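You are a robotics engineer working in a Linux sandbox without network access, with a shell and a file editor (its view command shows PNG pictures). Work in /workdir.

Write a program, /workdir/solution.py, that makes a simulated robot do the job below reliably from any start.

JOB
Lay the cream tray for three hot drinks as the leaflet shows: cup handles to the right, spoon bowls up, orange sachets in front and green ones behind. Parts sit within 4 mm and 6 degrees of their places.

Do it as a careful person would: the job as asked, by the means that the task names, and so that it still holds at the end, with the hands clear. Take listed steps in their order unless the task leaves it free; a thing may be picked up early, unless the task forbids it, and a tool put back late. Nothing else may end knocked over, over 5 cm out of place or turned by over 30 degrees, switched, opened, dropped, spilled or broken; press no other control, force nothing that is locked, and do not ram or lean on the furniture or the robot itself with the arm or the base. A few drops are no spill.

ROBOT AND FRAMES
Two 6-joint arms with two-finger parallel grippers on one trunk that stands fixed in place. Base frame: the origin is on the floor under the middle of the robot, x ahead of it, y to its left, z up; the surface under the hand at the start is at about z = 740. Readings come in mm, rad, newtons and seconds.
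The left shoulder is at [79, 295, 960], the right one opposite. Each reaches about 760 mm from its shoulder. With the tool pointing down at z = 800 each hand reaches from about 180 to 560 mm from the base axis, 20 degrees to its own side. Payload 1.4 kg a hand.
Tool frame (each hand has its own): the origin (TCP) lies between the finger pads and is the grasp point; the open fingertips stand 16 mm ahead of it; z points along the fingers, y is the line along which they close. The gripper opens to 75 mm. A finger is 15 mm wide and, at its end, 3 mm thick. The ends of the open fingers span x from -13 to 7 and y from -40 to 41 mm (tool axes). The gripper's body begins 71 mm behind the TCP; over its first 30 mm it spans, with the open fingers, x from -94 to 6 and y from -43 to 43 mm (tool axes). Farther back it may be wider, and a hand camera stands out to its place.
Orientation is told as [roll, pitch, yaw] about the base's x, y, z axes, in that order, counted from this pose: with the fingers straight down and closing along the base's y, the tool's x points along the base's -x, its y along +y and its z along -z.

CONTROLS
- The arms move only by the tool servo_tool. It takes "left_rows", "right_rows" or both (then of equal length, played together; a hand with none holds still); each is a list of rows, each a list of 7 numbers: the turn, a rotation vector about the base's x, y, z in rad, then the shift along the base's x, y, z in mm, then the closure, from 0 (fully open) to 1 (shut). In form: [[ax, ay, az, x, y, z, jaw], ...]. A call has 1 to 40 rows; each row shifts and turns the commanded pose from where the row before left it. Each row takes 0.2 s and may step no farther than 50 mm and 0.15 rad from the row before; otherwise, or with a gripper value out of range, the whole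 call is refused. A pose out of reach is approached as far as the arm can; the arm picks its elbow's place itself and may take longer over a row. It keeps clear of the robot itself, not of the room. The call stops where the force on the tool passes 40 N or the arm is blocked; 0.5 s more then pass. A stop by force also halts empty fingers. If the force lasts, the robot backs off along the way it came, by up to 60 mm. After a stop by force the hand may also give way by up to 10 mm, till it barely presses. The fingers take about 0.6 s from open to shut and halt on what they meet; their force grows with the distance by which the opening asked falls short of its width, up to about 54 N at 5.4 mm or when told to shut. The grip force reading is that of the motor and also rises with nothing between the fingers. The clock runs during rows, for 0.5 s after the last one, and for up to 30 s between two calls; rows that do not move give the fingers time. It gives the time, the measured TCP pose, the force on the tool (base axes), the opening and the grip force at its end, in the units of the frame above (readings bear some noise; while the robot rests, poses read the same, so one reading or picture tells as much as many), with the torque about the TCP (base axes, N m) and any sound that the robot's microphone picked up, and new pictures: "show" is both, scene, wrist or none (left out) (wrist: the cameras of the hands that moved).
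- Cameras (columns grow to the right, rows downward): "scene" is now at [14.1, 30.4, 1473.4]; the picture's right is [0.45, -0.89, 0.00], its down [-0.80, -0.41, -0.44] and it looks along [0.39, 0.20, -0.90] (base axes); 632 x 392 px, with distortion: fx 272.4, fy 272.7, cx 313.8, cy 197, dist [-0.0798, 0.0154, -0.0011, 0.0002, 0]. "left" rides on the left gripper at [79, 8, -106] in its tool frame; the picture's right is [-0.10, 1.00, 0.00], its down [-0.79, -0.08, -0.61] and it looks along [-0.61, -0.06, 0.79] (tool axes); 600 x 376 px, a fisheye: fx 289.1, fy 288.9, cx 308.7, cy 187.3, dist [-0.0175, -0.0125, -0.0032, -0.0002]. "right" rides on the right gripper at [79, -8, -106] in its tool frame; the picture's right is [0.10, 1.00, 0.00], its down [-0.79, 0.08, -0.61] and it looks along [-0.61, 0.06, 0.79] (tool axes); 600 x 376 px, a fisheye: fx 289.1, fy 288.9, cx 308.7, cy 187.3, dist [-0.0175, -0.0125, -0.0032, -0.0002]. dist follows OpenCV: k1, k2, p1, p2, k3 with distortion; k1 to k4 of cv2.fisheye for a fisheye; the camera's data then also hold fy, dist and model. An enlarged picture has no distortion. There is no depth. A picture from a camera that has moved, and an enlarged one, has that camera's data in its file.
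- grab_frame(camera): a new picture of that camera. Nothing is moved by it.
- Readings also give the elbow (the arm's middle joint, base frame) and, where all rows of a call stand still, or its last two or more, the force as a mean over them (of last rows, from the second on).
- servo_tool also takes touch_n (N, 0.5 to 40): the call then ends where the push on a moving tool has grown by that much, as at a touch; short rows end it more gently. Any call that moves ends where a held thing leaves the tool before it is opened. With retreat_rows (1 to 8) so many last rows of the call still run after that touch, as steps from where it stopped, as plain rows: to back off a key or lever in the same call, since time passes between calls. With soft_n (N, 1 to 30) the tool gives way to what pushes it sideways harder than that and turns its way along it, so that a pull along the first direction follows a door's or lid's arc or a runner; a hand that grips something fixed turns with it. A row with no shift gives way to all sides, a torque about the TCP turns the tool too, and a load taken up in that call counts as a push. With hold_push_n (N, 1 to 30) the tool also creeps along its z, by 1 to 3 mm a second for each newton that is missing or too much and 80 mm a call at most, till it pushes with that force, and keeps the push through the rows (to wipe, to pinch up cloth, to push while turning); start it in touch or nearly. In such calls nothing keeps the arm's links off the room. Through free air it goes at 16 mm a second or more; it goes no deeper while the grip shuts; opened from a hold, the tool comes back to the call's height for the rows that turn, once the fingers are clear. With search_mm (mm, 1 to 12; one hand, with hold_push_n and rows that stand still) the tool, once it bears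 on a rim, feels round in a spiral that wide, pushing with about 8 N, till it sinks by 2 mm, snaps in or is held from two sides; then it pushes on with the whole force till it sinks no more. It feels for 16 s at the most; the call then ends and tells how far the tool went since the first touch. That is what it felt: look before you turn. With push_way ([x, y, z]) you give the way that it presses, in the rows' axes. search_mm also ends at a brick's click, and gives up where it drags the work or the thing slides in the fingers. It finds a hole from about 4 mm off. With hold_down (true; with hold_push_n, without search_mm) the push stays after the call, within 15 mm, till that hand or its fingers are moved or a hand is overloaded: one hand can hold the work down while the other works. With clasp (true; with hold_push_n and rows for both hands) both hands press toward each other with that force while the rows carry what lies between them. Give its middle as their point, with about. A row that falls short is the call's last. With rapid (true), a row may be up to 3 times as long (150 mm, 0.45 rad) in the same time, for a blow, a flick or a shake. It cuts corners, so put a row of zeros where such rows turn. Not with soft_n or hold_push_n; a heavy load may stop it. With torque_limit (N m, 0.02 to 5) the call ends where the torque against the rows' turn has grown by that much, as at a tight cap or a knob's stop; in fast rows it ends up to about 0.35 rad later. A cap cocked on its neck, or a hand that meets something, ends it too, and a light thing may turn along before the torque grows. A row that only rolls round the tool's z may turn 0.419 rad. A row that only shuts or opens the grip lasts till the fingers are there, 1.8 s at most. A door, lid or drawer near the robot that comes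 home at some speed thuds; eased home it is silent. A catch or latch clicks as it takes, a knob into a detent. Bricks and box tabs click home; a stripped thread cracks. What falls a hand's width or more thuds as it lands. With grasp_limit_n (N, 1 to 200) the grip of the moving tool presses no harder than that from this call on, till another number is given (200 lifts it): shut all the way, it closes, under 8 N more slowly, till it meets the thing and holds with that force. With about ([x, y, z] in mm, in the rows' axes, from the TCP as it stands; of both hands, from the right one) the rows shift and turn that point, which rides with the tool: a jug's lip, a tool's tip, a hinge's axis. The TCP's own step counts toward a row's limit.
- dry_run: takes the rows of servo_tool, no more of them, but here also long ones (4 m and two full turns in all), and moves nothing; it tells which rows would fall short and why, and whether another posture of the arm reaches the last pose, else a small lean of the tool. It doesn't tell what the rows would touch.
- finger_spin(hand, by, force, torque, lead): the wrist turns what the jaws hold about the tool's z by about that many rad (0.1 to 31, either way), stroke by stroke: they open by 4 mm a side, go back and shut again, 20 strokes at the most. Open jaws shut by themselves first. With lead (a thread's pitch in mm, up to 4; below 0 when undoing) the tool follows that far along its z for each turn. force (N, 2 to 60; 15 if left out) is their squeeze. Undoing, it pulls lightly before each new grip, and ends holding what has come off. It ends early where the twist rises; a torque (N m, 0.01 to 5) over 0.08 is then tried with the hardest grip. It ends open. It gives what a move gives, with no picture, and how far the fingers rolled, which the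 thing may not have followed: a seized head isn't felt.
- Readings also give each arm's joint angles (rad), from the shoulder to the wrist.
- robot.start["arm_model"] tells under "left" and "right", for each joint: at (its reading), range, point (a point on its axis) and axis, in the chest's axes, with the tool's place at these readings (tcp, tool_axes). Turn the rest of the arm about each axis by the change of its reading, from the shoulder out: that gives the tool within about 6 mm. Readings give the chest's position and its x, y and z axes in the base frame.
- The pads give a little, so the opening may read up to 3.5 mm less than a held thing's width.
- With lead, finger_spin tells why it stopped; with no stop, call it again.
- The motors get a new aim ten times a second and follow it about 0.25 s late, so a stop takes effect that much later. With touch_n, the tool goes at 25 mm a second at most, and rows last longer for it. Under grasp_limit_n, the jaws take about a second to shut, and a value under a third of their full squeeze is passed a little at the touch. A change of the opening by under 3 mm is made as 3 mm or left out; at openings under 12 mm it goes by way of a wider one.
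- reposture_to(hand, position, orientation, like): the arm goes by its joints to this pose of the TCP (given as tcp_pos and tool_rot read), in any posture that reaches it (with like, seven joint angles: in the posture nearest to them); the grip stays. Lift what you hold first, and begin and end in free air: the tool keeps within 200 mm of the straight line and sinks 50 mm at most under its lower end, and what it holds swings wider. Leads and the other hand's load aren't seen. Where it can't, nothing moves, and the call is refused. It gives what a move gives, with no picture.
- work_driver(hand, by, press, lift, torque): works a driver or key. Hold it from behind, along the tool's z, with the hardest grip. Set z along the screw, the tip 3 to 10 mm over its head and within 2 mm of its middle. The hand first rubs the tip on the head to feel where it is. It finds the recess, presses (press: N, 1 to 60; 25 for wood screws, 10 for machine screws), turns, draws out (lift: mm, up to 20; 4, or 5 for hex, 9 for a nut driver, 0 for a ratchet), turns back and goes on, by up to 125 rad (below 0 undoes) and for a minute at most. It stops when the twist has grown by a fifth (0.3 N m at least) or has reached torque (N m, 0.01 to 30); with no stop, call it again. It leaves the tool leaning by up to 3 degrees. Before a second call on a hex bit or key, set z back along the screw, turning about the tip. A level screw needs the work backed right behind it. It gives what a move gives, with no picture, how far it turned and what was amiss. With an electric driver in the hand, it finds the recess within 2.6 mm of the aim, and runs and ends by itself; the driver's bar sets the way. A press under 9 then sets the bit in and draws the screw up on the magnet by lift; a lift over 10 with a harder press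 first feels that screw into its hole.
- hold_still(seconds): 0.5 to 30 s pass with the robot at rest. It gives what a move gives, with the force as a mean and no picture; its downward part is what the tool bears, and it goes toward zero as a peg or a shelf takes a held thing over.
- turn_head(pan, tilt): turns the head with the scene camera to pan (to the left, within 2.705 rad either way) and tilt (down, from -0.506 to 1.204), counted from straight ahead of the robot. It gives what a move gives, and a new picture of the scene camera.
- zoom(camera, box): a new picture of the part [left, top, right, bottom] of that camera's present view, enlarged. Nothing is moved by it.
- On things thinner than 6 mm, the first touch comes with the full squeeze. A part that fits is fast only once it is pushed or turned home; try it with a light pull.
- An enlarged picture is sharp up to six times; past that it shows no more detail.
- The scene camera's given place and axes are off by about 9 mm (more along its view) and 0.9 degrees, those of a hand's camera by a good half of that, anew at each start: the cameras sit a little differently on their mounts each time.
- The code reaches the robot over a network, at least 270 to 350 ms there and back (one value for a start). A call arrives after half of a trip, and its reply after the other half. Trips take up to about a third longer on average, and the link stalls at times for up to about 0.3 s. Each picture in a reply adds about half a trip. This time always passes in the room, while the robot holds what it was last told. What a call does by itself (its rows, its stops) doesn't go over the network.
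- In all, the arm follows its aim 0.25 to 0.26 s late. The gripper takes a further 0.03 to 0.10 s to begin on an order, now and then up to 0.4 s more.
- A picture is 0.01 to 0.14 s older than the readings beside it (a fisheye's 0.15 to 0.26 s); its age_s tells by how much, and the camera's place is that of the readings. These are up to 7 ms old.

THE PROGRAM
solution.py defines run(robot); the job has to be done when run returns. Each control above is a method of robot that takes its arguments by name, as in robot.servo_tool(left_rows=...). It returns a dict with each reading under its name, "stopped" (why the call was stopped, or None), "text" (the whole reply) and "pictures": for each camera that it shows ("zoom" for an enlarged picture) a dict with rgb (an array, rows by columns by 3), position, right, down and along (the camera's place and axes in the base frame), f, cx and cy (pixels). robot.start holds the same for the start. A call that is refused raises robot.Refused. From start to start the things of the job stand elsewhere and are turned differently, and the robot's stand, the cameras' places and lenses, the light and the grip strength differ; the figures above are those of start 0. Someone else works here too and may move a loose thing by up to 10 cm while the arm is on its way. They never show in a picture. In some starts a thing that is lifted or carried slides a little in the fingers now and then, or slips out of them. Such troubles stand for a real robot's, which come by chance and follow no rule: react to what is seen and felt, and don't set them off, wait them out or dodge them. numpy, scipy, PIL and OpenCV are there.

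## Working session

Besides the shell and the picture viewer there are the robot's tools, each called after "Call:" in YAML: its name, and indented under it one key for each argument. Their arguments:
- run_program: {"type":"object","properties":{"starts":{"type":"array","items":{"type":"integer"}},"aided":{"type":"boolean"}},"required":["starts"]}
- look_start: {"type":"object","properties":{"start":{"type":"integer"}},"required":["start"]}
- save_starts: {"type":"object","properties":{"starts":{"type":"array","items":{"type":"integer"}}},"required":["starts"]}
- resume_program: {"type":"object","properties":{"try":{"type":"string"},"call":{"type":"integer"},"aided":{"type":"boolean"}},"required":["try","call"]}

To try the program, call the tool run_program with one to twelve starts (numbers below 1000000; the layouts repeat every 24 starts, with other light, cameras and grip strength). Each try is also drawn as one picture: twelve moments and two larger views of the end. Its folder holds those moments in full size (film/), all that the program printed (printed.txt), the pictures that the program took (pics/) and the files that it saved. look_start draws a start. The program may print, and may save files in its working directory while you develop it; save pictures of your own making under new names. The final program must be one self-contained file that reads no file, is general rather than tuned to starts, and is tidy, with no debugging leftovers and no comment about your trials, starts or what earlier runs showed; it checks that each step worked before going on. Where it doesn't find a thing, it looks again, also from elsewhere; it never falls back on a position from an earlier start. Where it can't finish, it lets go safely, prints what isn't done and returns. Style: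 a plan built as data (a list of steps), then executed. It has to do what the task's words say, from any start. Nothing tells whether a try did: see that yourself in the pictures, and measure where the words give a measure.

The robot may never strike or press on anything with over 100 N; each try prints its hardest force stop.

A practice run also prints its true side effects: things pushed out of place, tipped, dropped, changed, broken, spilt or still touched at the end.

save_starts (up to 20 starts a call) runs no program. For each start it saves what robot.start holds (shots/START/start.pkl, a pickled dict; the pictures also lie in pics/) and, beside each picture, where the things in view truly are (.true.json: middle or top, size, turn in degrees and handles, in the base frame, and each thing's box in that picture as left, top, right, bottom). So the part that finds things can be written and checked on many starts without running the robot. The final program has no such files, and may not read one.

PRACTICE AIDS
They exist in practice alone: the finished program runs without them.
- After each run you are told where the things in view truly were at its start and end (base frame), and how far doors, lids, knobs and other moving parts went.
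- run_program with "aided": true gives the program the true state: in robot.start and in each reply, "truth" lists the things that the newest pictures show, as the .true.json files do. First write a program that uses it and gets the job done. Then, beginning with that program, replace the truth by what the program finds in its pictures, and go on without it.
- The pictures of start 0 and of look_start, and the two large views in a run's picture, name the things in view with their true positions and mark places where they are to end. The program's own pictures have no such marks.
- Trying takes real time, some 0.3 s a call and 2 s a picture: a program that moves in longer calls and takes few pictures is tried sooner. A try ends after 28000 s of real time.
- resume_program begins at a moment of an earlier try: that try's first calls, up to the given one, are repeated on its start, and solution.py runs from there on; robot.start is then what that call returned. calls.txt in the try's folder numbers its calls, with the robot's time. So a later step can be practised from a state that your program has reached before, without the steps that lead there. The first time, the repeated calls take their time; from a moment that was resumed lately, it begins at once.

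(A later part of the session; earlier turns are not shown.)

```bash
cd /workdir; cat src/d_shapes.py
```

```text
# ------------------------------------------------------------------ shapes
# Each shape has its origin under the middle of its foot, with z up.

TABLE, MAT = 740.0, 749.0
FINGERTIP = 15.5


@dataclass(eq=False)
class Solid:
    """A box, or a cylinder about its z axis."""
    frame: np.ndarray
    half: np.ndarray
    round: bool = False

    def moved(self, T):
        return Solid(T @ self.frame, self.half, self.round)

    def distance(self, points):
        p = np.abs(apply(inverse(self.frame), points))
        d = p - self.half
        if self.round:
            d = np.stack([np.hypot(p[..., 0], p[..., 1]) - self.half[0], d[..., 2]], -1)
        return np.linalg.norm(np.maximum(d, 0), axis=-1) + np.minimum(d.max(-1), 0)

    def hides(self, points, eye, margin=0.0):
        local, half = inverse(self.frame), self.half + margin
        p = apply(local, points)
        d = apply(local, eye) - p + 1e-7
        near, far = np.sort([(-half - p) / d, (half - p) / d], axis=0)
        near, far = near.max(-1), far.min(-1)
        if self.round:
            length = (d[:, :2] ** 2).sum(1)
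            middle = -(p * d)[:, :2].sum(1) / length
            chord = np.sqrt(np.maximum(middle ** 2 - ((p[:, :2] ** 2).sum(1) - half[0] ** 2) / length, 0))
            near, far = np.maximum(near, middle - chord), np.minimum(far, middle + chord)
        return (far > near) & (far > 0) & (near < 1)

    def skin(self):
        """Points all over the surface."""
        axes = [np.linspace(-h, h, int(h / 7) + 2) for h in self.half]
        if self.round:
            points = np.vstack([circle(self.half[0], z, int(self.half[0] / 2) + 6)[0] for z in axes[2]])
        else:
            points = np.array(list(product(*axes)))
        return apply(self.frame, points)


def block(x, y, half_x, half_y, bottom, top):
    return Solid(shift(x, y, (bottom + top) / 2), np.array([half_x, half_y, (top - bottom) / 2]))


def drum(radius, bottom, top, x=0.0, y=0.0):
    return Solid(shift(x, y, (bottom + top) / 2), np.array([radius, radius, (top - bottom) / 2]), True)


def facing(eye, at, normal):
    """Cosine between a surface's normal and the way to the eye."""
    return (unit(eye - at) * normal).sum(-1)


def circle(radius, z, count):
    """Points, tangents and radial directions of a level circle."""
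    a = np.linspace(0, 2 * np.pi, count, endpoint=False)
    radial = np.c_[np.cos(a), np.sin(a), np.zeros(count)]
    return radius * radial + z * Z, radial[:, [1, 0, 2]] * [-1, 1, 0], radial


def ring(radius, z, way, kind, weight=1.0, count=40):
    at, along, radial = circle(radius, z, count)
    return Edges.of(at, along, way * radial, kind, weight)


def segment(a, b, out, kind, weight=1.0, count=8):
    a, b = np.asarray(a, float), np.asarray(b, float)
    return Edges.of(a + ((np.arange(count) + 0.5) / count)[:, None] * (b - a), unit(b - a), out, kind, weight)


def rectangle(centre, half, z):
    """The four sides of a level rectangle: both ends, the outward direction and the half length."""
    for out, along, a, b in ((X, Y, *half), (-X, Y, *half), (Y, X, *half[::-1]), (-Y, X, *half[::-1])):
        middle = np.array([*centre, z]) + out * a
        yield middle - along * b, middle + along * b, out, b


def turned_outline(profile, eye, kind, count=48):
    """The silhouette of a convex turned body, whose profile (radius, z) runs from bottom to top."""
    profile = np.array(profile, float)
    slopes = [(0, -1)] + [unit([dz, -dr]) for dr, dz in np.diff(profile, axis=0)] + [(0, 1)]
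    parts = []
    for (radius, z), below, above in zip(profile, slopes, slopes[1:]):
        at, along, radial = circle(radius, z, count)
        first, second = (n[0] * radial + n[1] * Z for n in (below, above))
        parts.append(Edges.of(at, along, unit(first + second), kind)[facing(eye, at, first) * facing(eye, at, second) < 0])
    for (r0, z0), (r1, z1) in zip(profile, profile[1:]):
        cosine = (r0 + (r1 - r0) / (z1 - z0) * (eye[2] - z0)) / max(norm(eye[:2]), 1e-6)
        for way in (1, -1) if abs(cosine) < 1 else ():
            angle = np.arctan2(eye[1], eye[0]) + way * np.arccos(cosine)
            out = np.array([np.cos(angle), np.sin(angle), 0])
            steps = int((z1 - z0) / 5 * np.sqrt(1 - unit(eye - z0 * Z)[2] ** 2)) + 1
            parts.append(segment(r0 * out + z0 * Z, r1 * out + z1 * Z, out, kind, 1, steps))
    return Edges.join(parts)


def hull_outline(points, eye, kind, spacing):
    """The silhouette of the convex hull of these points."""
    sight = unit(points.mean(0) - eye)
    plane = np.linalg.svd(sight[None])[2][1:]
    flat = (points - eye) @ plane.T / ((points - eye) @ sight)[:, None] * norm(points.mean(0) - eye)
    order = cv2.convexHull(flat.astype(np.float32), returnPoints=False).ravel()
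    order = np.r_[order, order[0]]
    marks = np.r_[0, np.cumsum(np.linalg.norm(np.diff(flat[order], axis=0), axis=1))]
    s = np.linspace(0, marks[-1], int(marks[-1] / spacing) + 4, endpoint=False)
    at, before, after = (np.array([np.interp(s + d, marks[:-1], c, period=marks[-1]) for c in points[order[:-1]].T]).T
                         for d in (0, -0.5, 0.5))
    out = unit(np.cross(after - before, sight))
    return Edges.of(at, unit(after - before), out * np.sign((out * (at - points.mean(0))).sum(1, keepdims=True)), kind)


def near_side(edges, eye):
    return edges[facing(eye, edges.at, unit(edges.at * [1, 1, 0])) > 0.1]


def from_above(edges, eye):
    """The edges of a mouth tell nothing to an eye that sees it edge on."""
    return edges[facing(eye, edges.at, Z) > 0.2]


def band_outline(inner, outer, bottom, top, eye, kind, count=32):
    """The outer and inner silhouettes of a low ring."""
    parts = []
    for radius, way in ((outer, 1), (inner, -1)):
        at, along, radial = circle(radius, bottom, count)
        away = facing(eye, at, way * radial) < 0
        parts.append(Edges.of(at + np.outer(away, Z) * (top - bottom), along, way * radial, kind, np.where(away, 1, .5)))
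    return Edges.join(parts)


def block_outline(half, bottom, top, eye, kind):
    """The top edges of a block, and the lower and upright ones of its silhouette."""
    parts = []
    for a, b, out, length in rectangle((0, 0), half, top):
        parts.append(segment(a, b, out, kind, 1, int(length / 5)))
        if facing(eye, a, out) > 0.1:
            parts.append(segment(a + (bottom - top) * Z, b + (bottom - top) * Z, out, kind, 0.3, int(length / 10)))
    for sx, sy in product((1, -1), repeat=2):
        corner = np.array([sx * half[0], sy * half[1], 0])
        if facing(eye, corner, sx * X) * facing(eye, corner, sy * Y) < 0:
            parts.append(segment(corner, corner + top * Z, unit([sx, sy, 0]), kind, 1, 5))
    return Edges.join(parts)


def slot_places(x, y):
    """The six slots of a sachet rack, from the front to the back, left before right."""
    return [(x + 27.0 * row, y + 35.0 * column) for row in (-1, 0, 1) for column in (1, -1)]


def slot_edges(x, y, half, z, kind):
    return Edges.join([segment(a, b, -out, kind, 1, 7 if length > 20 else 2) for centre in slot_places(x, y)
                       for a, b, out, length in rectangle(centre, half, z)])


def pinch(azimuth, lean):
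    """A tool that closes level. Its camera looks toward the azimuth, and its fingers lean that way."""
    return turn(Z, azimuth) @ turn(Y, -lean) @ DOWN


def tip_at(point, tool):
    """The tool, so turned, with the middle between its fingertips at the point."""
    return pose(point) @ tool @ shift(z=-FINGERTIP)


def rim_grasps(inner, outer, height, depth, flare, leans):
    """Grasps with one finger on each side of a round wall, which flares outward by so many degrees."""
    corners = np.array([(-46, 0, -31), (-15, 0, 3), (-5.5, 0, FINGERTIP), (6.5, 0, FINGERTIP), (6.5, 0, -31)])
    finger, grasps = np.vstack([np.linspace(a, b, 50) for a, b in zip(corners, corners[1:])]), []
    for way, lean in product((90, -90), leans):
        outline = apply(pinch(0, lean), finger)
        lowest = outline[:, 2].min()
        deep = next(d for d in np.arange(depth, 0, -0.5) if np.ptp(outline[outline[:, 2] < lowest + d, 0]) < 28)
        chord = outline[outline[:, 2] < lowest + deep, 0]
        radius = (outer + np.sqrt(inner ** 2 - np.ptp(chord) ** 2 / 4)) / 2
        wall = shift(radius, 0, height) @ turn(Y, flare) @ turn(Z, way)
        grasps.append(wall @ shift(-(chord.min() + chord.max()) / 2, 0, -deep - lowest) @ pinch(0, lean))
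    return grasps


def all_round(grasps):
    return [turn(Z, azimuth) @ grasp for grasp in grasps for azimuth in range(0, 360, 15)]


@dataclass
class Style:
    """A way of lifting a thing: how far it leans toward the robot at these heights, to spare the arm's reach."""
    heights: tuple = (0,)
    leans: tuple = (0,)
    cost: float = 0.0

    def lean(self, height=0.0):
        return np.interp(height, self.heights, self.leans)


class Shape:
    solids = []
    grasps = []             # tool poses in its frame
    width, gap, squeeze = 0.0, 0.0, 0.0         # where it is gripped; how far the fingers open; newtons
    depth = 0.0             # how far the fingers go along it
    lift = 35.0             # how far it has to be lifted to be clear of all that stands round it
    wall = 0.0              # how far a thing that stands in it has to be lifted at least
    rise = 0.0              # how far the hand goes up as it lets go, to keep its lower finger clear
    styles = [Style()]      # the ways of lifting it
    slant = 0.0             # how far its foot is set forward for each degree that it leans in its place
    awkwardness = 0.0       # the cost of each grasp as such
    play = (1.0, 0.5, 1.2, 0.8, 1.2, 1.0)       # how far it may shift and turn in the fingers, in tool axes
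    period = 0.0            # the turn after which it looks the same again; 0 if it is round
    rests = [[shift(z=-3)], [shift(z=-5) @ turn(axis, 15) for axis in (X, -X, Y, -Y)]]    # looked for in these, in turn
    samples = 50            # how many edge points that takes
    tips = True             # whether it is small enough to stand tilted on the mat's edge
    flat = False            # whether it is thin: it lies flat between the fingers, and may lean where it stands
    slim = False            # whether the fingers come and go along their own length, and it can pass from hand to hand
    twists = (0,)           # the angles by which the closing fingers can turn it where it stands
    drift = (0.4, 0.4, 0.3, 0.2, 0.2, 0.8)      # how far a fitted pose is still doubted at the next look
    settling = (2, 2, 0.3, 0.7, 0.7, 8)         # how far it may have moved in its place
    wobbles = []            # the turns there, if any, that a fit would not find by itself

    def __init__(self):
        self.skin = np.vstack([solid.skin() for solid in self.solids])
        self.middle = (self.skin.min(0) + self.skin.max(0)) / 2 * Z
        self.grasps = np.array(self.grasps)
        self.radius = np.linalg.norm(self.skin - self.middle, axis=1).max()

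    def body(self, eye, colour):
        raise NotImplementedError

    def turnable(self, grasps):
        """Which of these grasps can twist it."""
        return np.zeros(len(grasps), bool)

    def marks(self, eye, colour):
        """The edges that tell the turn of a round body."""
        return None

    def edges(self, eye, colour):
        return Edges.join([part for part in (self.body(eye, colour), self.marks(eye, colour)) if part is not None])


class Furniture(Shape):
    """The large things that stand level and are not carried."""
    rests = [[turn(Z, yaw) for yaw in yaws] for yaws in ((-5, 0, 5), (-20, -15, -10, 10, 15, 20))]
    period, tips, drift = 180.0, False, (0.5, 0.5, 0.2, 0.05, 0.05, 0.3)


class Tray(Furniture):
    FLOOR = 4.6
    SAUCER_RINGS = {"red": (-61.7, 128.0), "green": (-61.7, 0.0), "blue": (-61.7, -128.0)}
    HOLDER_RING = (72.3, 148.7)
    JAR_RINGS = {"white": (75.3, -92.15), "yellow": (75.3, -158.15)}
    RINGS = ([(*at, 32.5, 35.5, 2.1) for at in SAUCER_RINGS.values()] + [(*HOLDER_RING, 37.6, 40.2, 6.2)]
             + [(*at, 28.6, 31.4, 6.1) for at in JAR_RINGS.values()])
    RACK, RACK_HALF, RACK_TOP = (72.3, 21.0), (43.8, 71.9), 38.0
    rests, samples = [[turn(Z, yaw) for yaw in yaws] for yaws in ((-3, 0, 3), (-12, -9, -6, 6, 9, 12))], 90

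    def __init__(self):
        self.rack = block(*self.RACK, *self.RACK_HALF, 0, self.RACK_TOP)
        self.solids = ([self.rack, block(0, 0, 129.6, 199.8, -5, self.FLOOR - 1)]
                       + [block(127.1 * s, 0, 2.5, 199.8, 0, 19.7) for s in (1, -1)]
                       + [block(0, 197.3 * s, 129.6, 2.5, 0, 19.7) for s in (1, -1)]
                       + [drum(outer, 0, self.FLOOR + height, x, y) for x, y, _, outer, height in self.RINGS])
        super().__init__()

    def body(self, eye, colour):
        parts = [slot_edges(*self.RACK, (7.55, 32.5), self.RACK_TOP, BRIGHT)]
        for x, y, inner, outer, height in self.RINGS:
            parts.append(band_outline(inner, outer, self.FLOOR, self.FLOOR + height, eye - [x, y, 0], DARK).moved(shift(x, y)))
        for a, b, out, _ in rectangle(self.RACK, self.RACK_HALF, self.RACK_TOP):
            front = facing(eye, a, out) > 0
            drop = (self.FLOOR - self.RACK_TOP) * Z * front
            parts.append(segment(a + drop, b + drop, out, DARK, .5 if front else 1, 16))
        for a, b, out, _ in rectangle((0, 0), (127.6, 197.8), 17.7):
            rim = segment(0.93 * a + 0.07 * b, 0.07 * a + 0.93 * b, out, BRIGHT, 0.7, 30)
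            bulge = unit(np.cross(rim.along, eye - rim.at))
            rim.at = rim.at + 2.0 * bulge * np.sign(bulge @ out)[:, None]
            parts.append(rim[facing(eye, rim.at, out) < 0.05])
        edges = Edges.join(parts)
        return edges[~self.rack.hides(edges.at, eye, -0.5)]


class SachetBox(Furniture):
    FLOOR, TOP = 4.0, 37.8
    solids = [block(0, 0, 44.1, 71.8, 0, TOP)]

    def body(self, eye, colour):
        return Edges.join([block_outline((44.1, 71.8), 1.8, self.TOP, eye, colour),
                           slot_edges(0, 0, (7.94, 32.65), self.TOP, ANY)])


class FullSachetBox(SachetBox):
    """The box as it looks with all six sachets in it."""
    samples = 90

    def body(self, eye, colour):
        places = [shift(x, y, self.FLOOR) for x, y in slot_places(0, 0)]
        edges = Edges.join([super().body(eye, colour)]
                           + [SACHET.body(apply(inverse(T), eye), ANY).moved(T) for T in places])
        blocks = self.solids + [SACHET.solids[0].moved(T) for T in places]
        return edges[~np.any([solid.hides(edges.at + 6 * unit(eye - edges.at), eye) for solid in blocks], axis=0)]


class SpoonStand(Furniture):
    FLOOR, TOP, HOLES = 4.0, 45.5, (-42.0, 0.0, 42.0)
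    solids = [block(0, 0, 60.2, 16.9, 0, TOP)]

    def body(self, eye, colour):
        return Edges.join([block_outline((60.2, 16.9), 0.5, self.TOP, eye, ANY)]
                          + [ring(5.55, self.TOP, 1, DARK, 1, 10).moved(shift(x)) for x in self.HOLES])


class Leaflet(Furniture):
    SHEET = turn(Y, 28)
    solids = [block(12, 0, 16, 213, 0, 300).moved(SHEET), block(85, 0, 70, 213, 0, 100)]
    rests = [[upright(0, 0, TABLE - MAT, yaw) for yaw in range(-21, 22, 3)]]

    def body(self, eye, colour):
        sides = [segment(a, b, out, BRIGHT if out[0] else ANY, 1, 20)
                 for a, b, out, _ in rectangle((148.5, 0), (148.5, 210), 0)]
        return Edges.join(sides).moved(self.SHEET @ turn(Y, -90))


class Sachet(Shape):
    HEIGHT = 82.0
    solids = [block(0, 0, 3.5, 30, 0, HEIGHT)]
    grasps = [turn(Z, way) @ shift(offset, 0, height) @ pinch(0, lean) for way in (90, -90)
              for lean in range(-60, 71, 5) for offset, height in ((0, 69), (-11, 70), (11, 70), (-18, 72))]
    width, gap, squeeze, depth, lift = 7.0, 17.0, 10.0, 30.0, 92.0
    styles = [Style((54, 84), (0, 12)), Style((0, 30, 92), (0, 10, 14), 2), Style((0, 30, 92), (2.5, 12, 17), 4)]
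    awkwardness = np.array([(grasp[1, 3] / 14) ** 2 for grasp in grasps])
    play, drift = (1.5, 0.2, 1.5, 0.3, 2.0, 0.4), (0.4, 0.4, 0.1, 0.2, 0.4, 0.4)
    period, flat, slant = 180.0, True, -0.4
    settling, wobbles = (2, 2, 0.3, 0.7, 2, 3), [turn(Y, 4), turn(Y, -4)]

    def body(self, eye, colour):
        face, openness = np.sign(eye[0]) * 3.0, abs(unit(eye - 49 * Z)[0])
        parts = [segment((0, -28, 82.5), (0, 28, 82.5), Z, colour, 1, 14), segment((0, -28, 0), (0, 28, 0), -Z, ANY, 0.5, 10)]
        z = np.arange(2.0, 82.0, 4.0)
        for s in (1, -1):
            at = np.c_[0 * z, s * (27.8 + 2.2 * (z / 41 - 1) ** 2), z]
            parts.append(Edges.of(at, Z, s * Y, np.where(z > 49, colour, ANY), np.where(z > 49, 1, 0.5)))
        parts += [segment((face, -16, 49.3), (face, 16, 49.3), -Z, colour, 0.5, 8),
                  ring(9.5, 0, 1, colour, 0.5, 12).moved(shift(face, 0, 36.3) @ turn(Y, 90))]
        return Edges.join(parts)[:None if openness > 0.25 else 0]       # edge on, its bulge hides its seams


class Spoon(Shape):
    """The hollow of its bowl faces along -x."""
    HEIGHT = 122.0
    BOWL = np.vstack([(x, 0, 105) + circle(size, 0, 32)[0][:, [2, 0, 1]] * (0, 11.5, 17)
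                      for x, size in ((-2.3, 1), (-1.2, 1), (1.0, 0.72), (2.4, 0.3))])
    HANDLE = np.array([(x, s * y, z) for x, s in product((-1.6, 1.6), (1, -1))
                       for y, z in ((2.0, 0), (4.0, 2), (4.8, 6), (4.5, 40), (2.7, 89))])
    solids = [block(0, 0, 2, 5, 0, 88), block(0, 0, 3, 11.5, 88, HEIGHT)]
    width, gap, squeeze, depth, lift = 5.0, 16.0, 15.0, 22.0, 52.0
    styles = [Style((54, 84), (0, 7)), Style((0, 22, 50, 82), (0, 3, 7, 11), 2),
              Style((0, 22, 50, 82), (1.1, 4.5, 8.5, 13), 5), Style((0, 22, 50, 82), (2.5, 6, 10, 15), 8)]
    play, drift = (1.5, 0.5, 1.5, 1.0, 3.0, 2.0), (0.4, 0.4, 0.1, 0.6, 0.6, 2.0)
    period, flat, slim, slant, twists = 360.0, True, True, 0.2, (0, 15, -15, 30, -30)
    settling = (0.7, 0.7, 0.3, 2, 2, 1.2)
    wobbles = [turn(axis, 3.5) for axis in (X, -X, Y, -Y)] + [turn(Z, yaw) for yaw in (25, -25, 40, -40, 60, -60, 85, -85)]

    def __init__(self):
        def grasps(ways, heights, leans):
            return [turn(Z, way) @ tip_at((8 * np.sin(lean * DEG), 0, height - 8 * np.cos(lean * DEG)), pinch(0, lean))
                    for way, height, lean in product(ways, heights, leans)]
        hand = hand_spheres(3.2, 0)
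        on_handle = grasps((90, -90, 0, 180), (58, 66, 74), (-105, -90, -75, -60, -50, -40, 75, 90, 105))
        self.grasps = grasps((90, -90), [106], range(-90, 91, 10)) + [
            grasp for grasp in on_handle if (cdist(self.BOWL, apply(grasp, hand[:, :3])) - hand[:, 3]).min() > 3]
        super().__init__()

    def turnable(self, grasps):
        return (np.abs(grasps[:, 0, 1]) > 0.9) & (grasps[:, 2, 3] < 88)

    def body(self, eye, colour):
        bowl, handle = hull_outline(self.BOWL, eye, ANY, 3.0), hull_outline(self.HANDLE, eye, ANY, 4.0)
        behind_bowl = block(0, 0, 2.3, 9, 89, 120).hides(handle.at, eye)
        return Edges.join([bowl[bowl.at[:, 2] > 89], handle[(handle.at[:, 2] < 87) & ~behind_bowl]])


class Holder(Shape):
    FLOOR, HEIGHT, TUBE_TOP = 3.0, 72.0, 55.8
    TUBES = [turn(Z, azimuth) @ shift(19.0) for azimuth in (0, -120, 120)]
    solids = [drum(36, 0, HEIGHT)]
    grasps = all_round(rim_grasps(32.8, 36, HEIGHT, 12, 0, range(-40, 71, 10)))
    width, gap, squeeze, depth, wall = 5.5, 18.0, 25.0, 13.0, 82.0
    period, drift, wobbles = 120.0, (0.4, 0.4, 0.3, 0.2, 0.2, 2.0), [turn(Z, 8), turn(Z, -8)]

    def body(self, eye, colour):
        outer, inner = turned_outline([(36, 68), (36, 72)], eye, DARK), band_outline(32.8, 36, 68, 72, eye, DARK, 48)[48:]
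        return Edges.join([near_side(ring(35.2, 1, 1, colour), eye), turned_outline([(35.3, 1), (35.3, 10)], eye, colour, 0),
                           turned_outline([(35.0, 10), (35.0, 66)], eye, colour, 0), outer[outer.at[:, 2] > 71],
                           from_above(inner, eye)])

    def marks(self, eye, colour):
        parts = []
        for tube in self.TUBES:
            near = apply(inverse(tube), eye)
            parts += [part.moved(tube) for part in (
                ring(9.4, self.TUBE_TOP, 1, ANY, 1, 28), near_side(ring(8.4, self.TUBE_TOP, -1, BRIGHT, 1, 28), near),
                turned_outline([(9.4, 30), (9.4, self.TUBE_TOP)], near, DARK, 0))]
        edges = Edges.join(parts)
        mouth = edges.at + (eye - edges.at) * (self.HEIGHT - edges.at[:, 2:]) / (eye[2] - edges.at[:, 2:])
        behind = [drum(9.0, 0, self.TUBE_TOP - 0.5).moved(tube).hides(edges.at, eye) for tube in self.TUBES]
        return edges[(np.hypot(mouth[:, 0], mouth[:, 1]) < 32) & ~np.any(behind, axis=0)]


class Jar(Shape):
    HEIGHT = 50.5
    solids = [drum(27.15, 0, HEIGHT)]
    grasps = all_round(rim_grasps(23.4, 27.15, HEIGHT, 13, 0, range(-50, 61, 10)))
    width, gap, squeeze, depth = 6.0, 18.0, 30.0, 14.0

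    def body(self, eye, colour):
        mouth = Edges.join([near_side(ring(27.0, self.HEIGHT, 1, BRIGHT), eye), ring(23.4, self.HEIGHT, -1, BRIGHT)])
        return Edges.join([turned_outline([(26.8, 1), (27.0, self.HEIGHT)], eye, colour), from_above(mouth, eye)])


class Lid(Shape):
    SEAT, HEIGHT = 6.7, 31.0
    solids = [drum(28.5, 0, 14), drum(8, 14, HEIGHT)]
    grasps = all_round([tip_at((5 * np.sin(lean * DEG), 0, 17 + 5 * abs(np.sin(lean * DEG))), pinch(0, lean))
                        for lean in range(-20, 41, 10)])
    width, gap, squeeze, depth = 16.0, 32.0, 15.0, 15.0

    def body(self, eye, colour):
        disc = ring(27.2, 9.8, 1, colour, 1, 48)
        disc.kind = np.where(facing(eye, disc.at, disc.out) > 0.3, BRIGHT, colour)
        return Edges.join([disc[~self.solids[1].hides(disc.at, eye, 1)], ring(6, 31, 1, ANY, 0.3, 12),
                           turned_outline([(8, 17), (8, 28)], eye, ANY, 0)])


class Saucer(Shape):
    WELL, HEIGHT = 4.7, 20.4
    solids = [drum(54.6, 12, HEIGHT), drum(45, 0, 12)]
    grasps = all_round([shift(54.6, 0, 19.4) @ turn(Y, 55) @ turn(Z, way) @ tip_at((-2.5 + 0.17 * lean, 0, -14 + 0.08 * lean), pinch(0, lean))
                        for way in (90, -90) for lean in (0, 12, 24)])
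    width, gap, squeeze, depth, rise = 3.0, 12.5, 30.0, 14.0, 5.0

    def body(self, eye, colour):
        return turned_outline([(30, 1), (54.6, 18.9), (54.6, self.HEIGHT)], eye, colour, 72)


class Cup(Shape):
    HEIGHT = 52.7
    PROFILE = [(19.5, 0), (25, 8), (29.6, 15), (32.5, 25), (34.6, 38), (36.08, HEIGHT)]
    HANDLE = np.array([(36, 0, 44), (42, 0, 45.2), (48, 0, 45), (52.5, 0, 42.7), (55, 0, 39), (55.3, 0, 34.5), (54, 0, 30),
                       (47, 0, 25.5), (40, 0, 22.3), (34, 0, 19.8)], float)
    solids = [drum(36.1, 20, HEIGHT), drum(32, 0, 20), block(46, 0, 13, 3.5, 18, 49)]
    grasps = [grasp for grasp in all_round(rim_grasps(32.6, 36.1, HEIGHT, 17, 5, range(-10, 51, 10))) if grasp[0, 3] < 18]
    width, gap, squeeze, depth = 5.5, 20.0, 30.0, 18.0
    period, wobbles = 360.0, [turn(Z, 8), turn(Z, -8)]

    def body(self, eye, colour):
        mouth = ring(32.56, self.HEIGHT, -1, colour, 1, 48)
        return Edges.join([turned_outline(self.PROFILE, eye, colour), from_above(mouth, eye)])

    def marks(self, eye, colour):
        at = np.vstack([self.HANDLE[:-1] + share * np.diff(self.HANDLE, axis=0) for share in (0.25, 0.75)])
        along = unit(np.vstack([np.diff(self.HANDLE, axis=0)] * 2))
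        out = unit(np.cross(along, eye - at))
        edges = Edges.join([Edges.of(at + 3.5 * way * out, along, way * out, ANY) for way in (1, -1)])
        return edges[~drum(36.5, 15, self.HEIGHT).hides(edges.at, eye)]


class Fingers(Shape):
    """The outline of both fingers as the hand's camera sees it, in the tool frame."""

    def __init__(self, width):
        self.width = width

    def body(self, eye, colour):
        parts = []
        for s in (1, -1):
            def edge(a, b, out, count):
                return segment(*([x, s * (self.width / 2 + y), z] for x, y, z in (a, b)), out, DARK, 1, count)
            parts += [edge((6, 2.96, 13), (6, 7.5, -12.4), s * Y, 14), edge((6, 7.5, -12.4), (6, 23.4, -50.6), s * Y, 20),
                      edge((6, 23.4, -53), (6, 23.4, -63), s * Y, 5), edge((6, .8, 14.3), (6, 2, 14.3), Z, 3)]
            if self.width > 35:
                parts += [edge((5, .23, 15), (-5, .23, 15), -s * Y, 5), edge((-6, .23, 14), (-15, -.1, 3), -s * Y, 6),
                          edge((-15, -.1, 3), (-46, 2, -31), -s * Y, 14)]
        return Edges.join(parts)


TRAY, BOX, FULL_BOX, STAND, LEAFLET = Tray(), SachetBox(), FullSachetBox(), SpoonStand(), Leaflet()
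SACHET, SPOON, HOLDER, JAR, LID, SAUCER, CUP = Sachet(), Spoon(), Holder(), Jar(), Lid(), Saucer(), Cup()
```

```bash
cd /workdir; cat src/b_arm.py
```

```text
# ------------------------------------------------------------------ arm kinematics

DOWN = pose(rotation=np.diag([-1.0, 1.0, -1.0]))
# The joints' ranges for commands, and the narrower ones for plans.
# The elbow is kept bent: near its straight pose, friction reads as a large force.
RANGES = np.array([[-2.5, 2.5], [-1.5, 2.04], [0.48, 3.03], [-1.525, 1.525], [0.2, 2.94], [-2.045, 2.045]])
LIMITS = RANGES + np.outer([0.1, 0.05, 0.08, 0.025, 0.1, 0.035], [1, -1])
UPPER_ARM, FOREARM, FOREARM_BEND, WRIST_LINK = 264.0, np.hypot(60, 245), np.arctan2(60, 245), 74.0
WRIST_IN_TOOL = np.array([-44.0, 0.0, -166.3])

LINK_MASSES = ((1, (80, 0, 1090), 1.2), (2, (50, 0, 1350), 1.0), (3, (0, 0, 1520), 0.45), (4, (20, -10, 1543), 0.4),
               (5, (25, -80, 1543), 0.7))
ARM_SPHERES = {0: [(70, 0, 930, 55)],
               1: [(80, 0, z, 48) for z in range(970, 1230, 42)],
               2: [(70, 0, 1240, 52), (25, 0, 1280, 45)] + [(20, 0, z, 40) for z in range(1315, 1480, 38)],
               3: [(-5, 0, 1505, 36), (-35, 0, 1543, 38)],
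               4: [(20, 0, 1543, 38)]}


def hand_spheres(width, side):
    """Spheres (x, y, z, radius) that fill the gripper and its camera, in the tool frame."""
    balls = []
    for z, back, thickness in ((14, -6, 3), (9, -10, 4), (3, -15, 5.2), (-4, -21, 6.2), (-12, -29, 7.6), (-21, -37, 11),
                               (-31, -46, 15), (-42, -62, 20), (-56, -92, 23.5)):
        r = thickness / 2
        for x in np.linspace(back + r, 6.3 - r, int(np.ceil((6.3 - back) / max(5, thickness))) + (z < -25)):
            balls += [(x, s * (width / 2 + r), z, r) for s in (1, -1)]
    balls += [(x, y, -76, 15) for x in np.linspace(-82, -7, 5) for y in np.linspace(-29, 29, 4)]
    balls += [(-44, 0, z, 31) for z in (-103, -130)] + [(-82, 0, -98, 16)]
    balls += [(x, 0, -119, 11) for x in range(-5, 70, 16)] + [(83, 8 * side, -119, 24)]
    return np.array(balls, float)


def moved_spheres(T, spheres):
    centres = apply(T, spheres[:, :3])
    return np.concatenate([centres, np.broadcast_to(spheres[:, 3:], centres[..., :1].shape)], -1)


class Chain:
    """Forward and closed-form inverse kinematics of one arm; side is 1 for the left one, -1 for the right."""

    def __init__(self, side):
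        self.side = side
        self.points = np.array([[60, 0, 919], [80, 0, 960], [80, 0, 1224], [20, 0, 1469], [20, 0, 1543],
                                [20, 0, 1543]]) + 300.0 * side * Y
        self.axes = np.array([-side * Z, Y, Y, Y, -side * X, Y])
        self.generators = [np.cross(np.eye(3), axis) for axis in self.axes]
        self.rest = pose((64, 133.7 * side, 1543), np.array([X, -side * Z, side * Y]))

    def links(self, q):
        """The motion of each link from its place at zero angles, for angles (..., 6)."""
        T, moves = np.eye(4), []
        for i, (point, K) in enumerate(zip(self.points, self.generators)):
            angle = np.asarray(q)[..., i, None, None]
            R = np.eye(3) + np.sin(angle) * K + (1 - np.cos(angle)) * (K @ K)
            T = T @ pose(point - R @ point, R)
            moves.append(T)
        return moves

    def tool(self, q):
        return self.links(q)[-1] @ self.rest

    def spheres(self, q):
        """Spheres (x, y, z, radius) that fill the arm up to the wrist."""
        moves = self.links(q)
        return np.concatenate([moved_spheres(moves[link], np.array(balls, float) + [0, 300 * self.side, 0, 0])
                               for link, balls in ARM_SPHERES.items()], -2)

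    def weight_torques(self, q):
        moves, torques = self.links(q), np.zeros(np.shape(q))
        for link, centre, mass in LINK_MASSES:
            at = apply(moves[link], np.multiply(centre, [1, self.side, 1]) + 300 * self.side * Y)
            for j in range(1, link + 1):
                lever, axis = (at - apply(moves[j], self.points[j])) / 1000, moves[j][..., :3, :3] @ self.axes[j]
                torques[..., j] += 9.81 * mass * (axis[..., 1] * lever[..., 0] - axis[..., 0] * lever[..., 1])
        return torques

    def joints(self, T):
        """Joint angles for tool poses (..., 4, 4); for one out of reach, those that come nearest."""
        R, s = T[..., :3, :3], self.side
        wrist = T[..., :3, 3] + R @ WRIST_IN_TOOL - [60, 300 * s, 960]
        heading = np.arctan2(wrist[..., 1], wrist[..., 0])
        out = np.stack([np.cos(heading), np.sin(heading), 0 * heading], -1)
        across = np.cross(Z, out)
        z = R[..., 2]
        z_out = (z * out).sum(-1)
        pitch = np.arctan2(z_out, z[..., 2]) % (2 * np.pi)
        yaw = np.arctan2(np.hypot(z_out, z[..., 2]), -s * (z * across).sum(-1))
        r = (wrist * out).sum(-1) - 20 - WRIST_LINK * np.sin(pitch)
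        h = wrist[..., 2] - WRIST_LINK * np.cos(pitch)
        span = np.hypot(r, h)
        cosine = (span ** 2 - UPPER_ARM ** 2 - FOREARM ** 2) / (2 * UPPER_ARM * FOREARM)
        bend = np.arccos(np.clip(cosine, -1, np.cos(RANGES[2, 0] - FOREARM_BEND)))
        shoulder = np.arctan2(r, h) - np.arctan2(FOREARM * np.sin(bend), UPPER_ARM + FOREARM * np.cos(bend))
        elbow = bend + FOREARM_BEND
        x0 = np.cos(pitch)[..., None] * out - np.sin(pitch)[..., None] * Z
        roll = -s * np.arctan2((R[..., 0] * np.cross(z, x0)).sum(-1), (R[..., 0] * x0).sum(-1))
        return np.stack([-s * heading, shoulder, elbow, pitch - shoulder - elbow, yaw, roll], -1)


# The readings come from the motors. What lies between them and the true hand is estimated from the hand camera:
# joint offsets, place of the arm's base, camera mount, sag under weight, backlash, and a rest that fades with motion.
OFFSET, BASE, MOUNT, SAG, BACKLASH, REST = (slice(6 * i, 6 * i + 6) for i in range(6))
ERROR_MEAN = np.r_[np.zeros(18), 0, 0.02, 0.09, 0.35, 0.3, 0, -.09, -.05, 0, -.05, -.11, -.12, np.zeros(6)]
REST_SPREAD = np.array([0.7, 0.7, 0.6, 0.12, 0.12, 0.14])
ERROR_SPREAD = np.r_[1.0, 1.2, 1.2, 2.5, 2.0, 2.5, 12, 12, 5, 0.6, 0.7, 0.8, 5, 5, 5, 0.2, 0.15, 0.2,
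                     1e-3, 0.05, 0.08, 0.25, 0.4, 0.1, np.full(6, 0.04), REST_SPREAD]
FULL_OPENING = 75.0
PARKED = {"left": np.array([-1.7, .25, 1.55, 1.34, 1.57, 0]), "right": np.array([-1.2, .25, 1.55, 1.34, 1.57, 0])}


class Trouble(Exception):
    """Something did not go as planned."""


class NoWay(Trouble):
    """An arm cannot get to where it should."""


class Arm:
    """One arm: its readings, the estimate of where its hand truly is, and its motions."""

    def __init__(self, robot, name):
        self.robot, self.name = robot, name
        self.side = 1 if name == "left" else -1
        self.chain = Chain(self.side)
        s = self.side
        self.drawn_mount = pose((79.5, 8 * s, -106), Rotation.from_matrix(
            np.array([[-.098 * s, .995, 0], [-.788, -.078 * s, -.611], [-.608, -.06 * s, .792]]).T).as_matrix())
        self.errors, self.covariance = ERROR_MEAN.copy(), np.diag(ERROR_SPREAD ** 2)
        self.q, self.play = None, np.zeros(6)
        self.held = self.held_width = self.grip = self.first_grip = None
        self.read(robot.start)
        self.command = self.reading.copy()
        self.closure = float(np.clip(1 - self.width / FULL_OPENING, 0, 1))

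    def read(self, reply):
        name = self.name
        rotation = Rotation.from_euler("xyz", reply[name + "_tool_rot"]).as_matrix()
        self.reading = pose(reply[name + "_tcp_pos"], rotation) @ DOWN
        self.width = float(reply[name + "_grip_width"])
        self.force = np.array(reply[name + "_wrist_force"], float)
        q = np.delete(np.array(reply[name + "_joint angles"], float), 2)
        if self.q is not None:
            self.play = np.clip(self.play + (q - self.q) / 0.004, -1, 1)
            keep = np.ones(len(self.errors))
            keep[REST] = np.exp(-norm(q - self.q) / 0.6)
            self.errors *= keep
            self.covariance *= np.outer(keep, keep)
            self.covariance[REST, REST] += np.diag((1 - keep[REST] ** 2) * REST_SPREAD ** 2)
        self.q = q
        self.update()

    def update(self):
        self.tool = self.true_pose(self.errors, self.chain.weight_torques(self.q))
        if self.held:
            self.held.pose = self.tool @ self.grip

    def base(self, errors):
        foot = shift(60, 300 * self.side, 960)
        return nudged(foot, errors[BASE]) @ inverse(foot)

    def bending(self, errors, torques):
        return DEG * (errors[OFFSET] + errors[SAG] * torques + errors[BACKLASH] * self.play)

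    def true_pose(self, errors, torques):
        T = self.base(errors) @ self.chain.tool(self.q + self.bending(errors, torques))
        return nudged(T @ inverse(self.chain.tool(self.q)) @ self.reading, errors[REST])

    def angles(self, T):
        """The angles that the motors read when the tool truly is at these poses."""
        q = self.chain.joints(inverse(self.base(self.errors)) @ T)
        return q - self.bending(self.errors, self.chain.weight_torques(q))

    def tool_at(self, q):
        return self.base(self.errors) @ self.chain.tool(q + self.bending(self.errors, self.chain.weight_torques(q)))

    @property
    def mount(self):
        return nudged(self.drawn_mount, self.errors[MOUNT])

    @property
    def parked(self):
        return norm(self.q - PARKED[self.name]) < 0.2

    def spheres(self, tool=None):
        """Spheres that fill the arm and the hand as they stand."""
        tool = self.tool if tool is None else tool
        return np.vstack([self.chain.spheres(self.chain.joints(tool)),
                          moved_spheres(tool, hand_spheres(self.width, self.side))])

    def as_read(self, target):
        """The pose that the motors read when the tool truly is at the target."""
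        return self.chain.tool(self.angles(nudged(target, -self.errors[REST])))

    def camera_belief(self):
        """The camera's estimated pose, and how it depends on the error parameters."""
        torques = self.chain.weight_torques(self.q)

        def camera(e):
            return self.true_pose(e, torques) @ nudged(self.drawn_mount, e[MOUNT])
        C = camera(self.errors)
        steps = 0.01 * np.eye(len(self.errors))
        return C, np.array([difference(camera(self.errors + d), C) / 0.01 for d in steps]).T

    def learn(self, jacobian, mean, covariance):
        """Take in what a fit found about a quantity that depends on the error parameters as the jacobian tells."""
        before = jacobian @ self.covariance @ jacobian.T
        gain = self.covariance @ jacobian.T @ np.linalg.inv(before)
        self.errors = self.errors + gain @ mean
        self.covariance = self.covariance - gain @ (before - covariance) @ gain.T
        self.update()

    def check_grip(self):
        """Fingers that have shut farther than the held thing allows have lost it."""
        if self.held and self.closure == 1 and self.width < self.held_width - max(1.7, self.held_width / 6):
            thing, self.held = self.held, None
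            thing.lose()
            self.command = self.reading.copy()
            raise Trouble(f"the {thing.name} slipped from the {self.name} hand")

    def play_rows(self, commands, rest=1, **options):
        """Lead the commanded pose through these poses, one row each."""
        commands = list(commands)
        commands += [commands[-1] if commands else self.command] * rest
        for first in range(0, len(commands), 40):
            rows = []
            for T in commands[first:first + 40]:
                d = difference(T, self.command)
                rows.append([float(v) for v in (*d[3:] * DEG, *d[:3], self.closure)])
                self.command = T
            reply = self.robot.servo_tool(**{self.name + "_rows": rows}, **options)
            self.read(reply)
            self.check_grip()
            short = [v for k, v in reply.items() if k.startswith(self.name + " hand") and isinstance(v, str)]
            if reply["stopped"] or short:
                self.command = self.reading.copy()
                raise Trouble(f"the {self.name} arm stopped: {reply['stopped'] or short[0]}")
        return reply

    def follow(self, poses, pace, rest=1, **options):
        """Lead the commanded pose along these poses at up to pace mm a row, easing in and out."""
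        postures = np.clip(self.chain.joints(np.array([self.command, *poses])), *RANGES.T)
        poses = [self.command, *self.chain.tool(postures[1:])]
        gaps = [difference(b, a) for a, b in zip(poses, poses[1:])]
        turns = np.abs(np.diff(postures, axis=0)).max(1)
        lengths = [max(norm(d[:3]), 6 * norm(d[3:]), 200 * a, 1e-6) for d, a in zip(gaps, turns)]
        marks, speeds = np.r_[0, np.cumsum(lengths)], np.zeros(0)
        while speeds.sum() * pace < marks[-1]:
            rising = np.arange(len(speeds) + 1) + 1
            speeds = np.minimum(1, np.minimum(rising, rising[::-1]) / 3)
        commands = []
        for s in np.cumsum(speeds) / speeds.sum() * marks[-1]:
            i = min(np.searchsorted(marks, s) - 1, len(gaps) - 1)
            commands.append(nudged(poses[i], gaps[i] * (s - marks[i]) / lengths[i]))
        self.play_rows(commands, rest, **options)

    def swing(self, postures):
        """Go through these angles of the motors, all joints together."""
        postures = [self.chain.joints(self.command), *postures]
        postures = np.vstack([np.linspace(a, b, 13)[1:] for a, b in zip(postures, postures[1:])])
        self.follow(self.chain.tool(postures), 24.0 if self.held else 36.0)

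    def miss(self, target, point=(0, 0, 0)):
        """What this point of the tool still lacks of its place when the tool is at the target."""
        return difference(target @ shift(*point), self.tool @ shift(*point))

    def step(self, target, pace=10.0):
        """The soft joints trail their command: move and turn it on by what the tool still lacks of the target."""
        self.follow([nudged(self.command, difference(self.as_read(target), self.as_read(self.tool)))], pace)

    def creep(self, target, start, end, stride, point=(0, 0, 0), gain=(0.6, 0.6, 0.6)):
        """Follow target(s) from start to end in short steps, each of which makes up for part of the point's miss.

        The turn is left alone: the wrist's joints stick and slip when they are told to make small moves.
        """
        marks = np.linspace(start, end, max(int(np.ceil(abs(end - start) / stride)), 1) + 1)
        for a, b in zip(marks, marks[1:]):
            move = difference(target(b), target(a)) + np.r_[gain * self.miss(target(a), point)[:3], 0, 0, 0]
            self.follow([nudged(self.command, move)], max(6.0, stride))

    def settle(self, target, point=(0, 0, 0), within=0.7):
        for _ in range(4):
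            if norm(self.miss(target, point)[:3] * [1, 1, 0.5]) > within:
                self.creep(lambda _: target, 0, 0, 1, point)

    def open_to(self, width, rise=0.0):
        self.closure = float(np.clip(1 - width / FULL_OPENING, 0, 1))
        if abs(self.width - width) > 2:
            self.play_rows([self.command, shift(z=rise) @ self.command], 1)

    def squeeze(self, newtons):
        self.closure = 1.0
        self.play_rows([], 5, grasp_limit_n=newtons)
```

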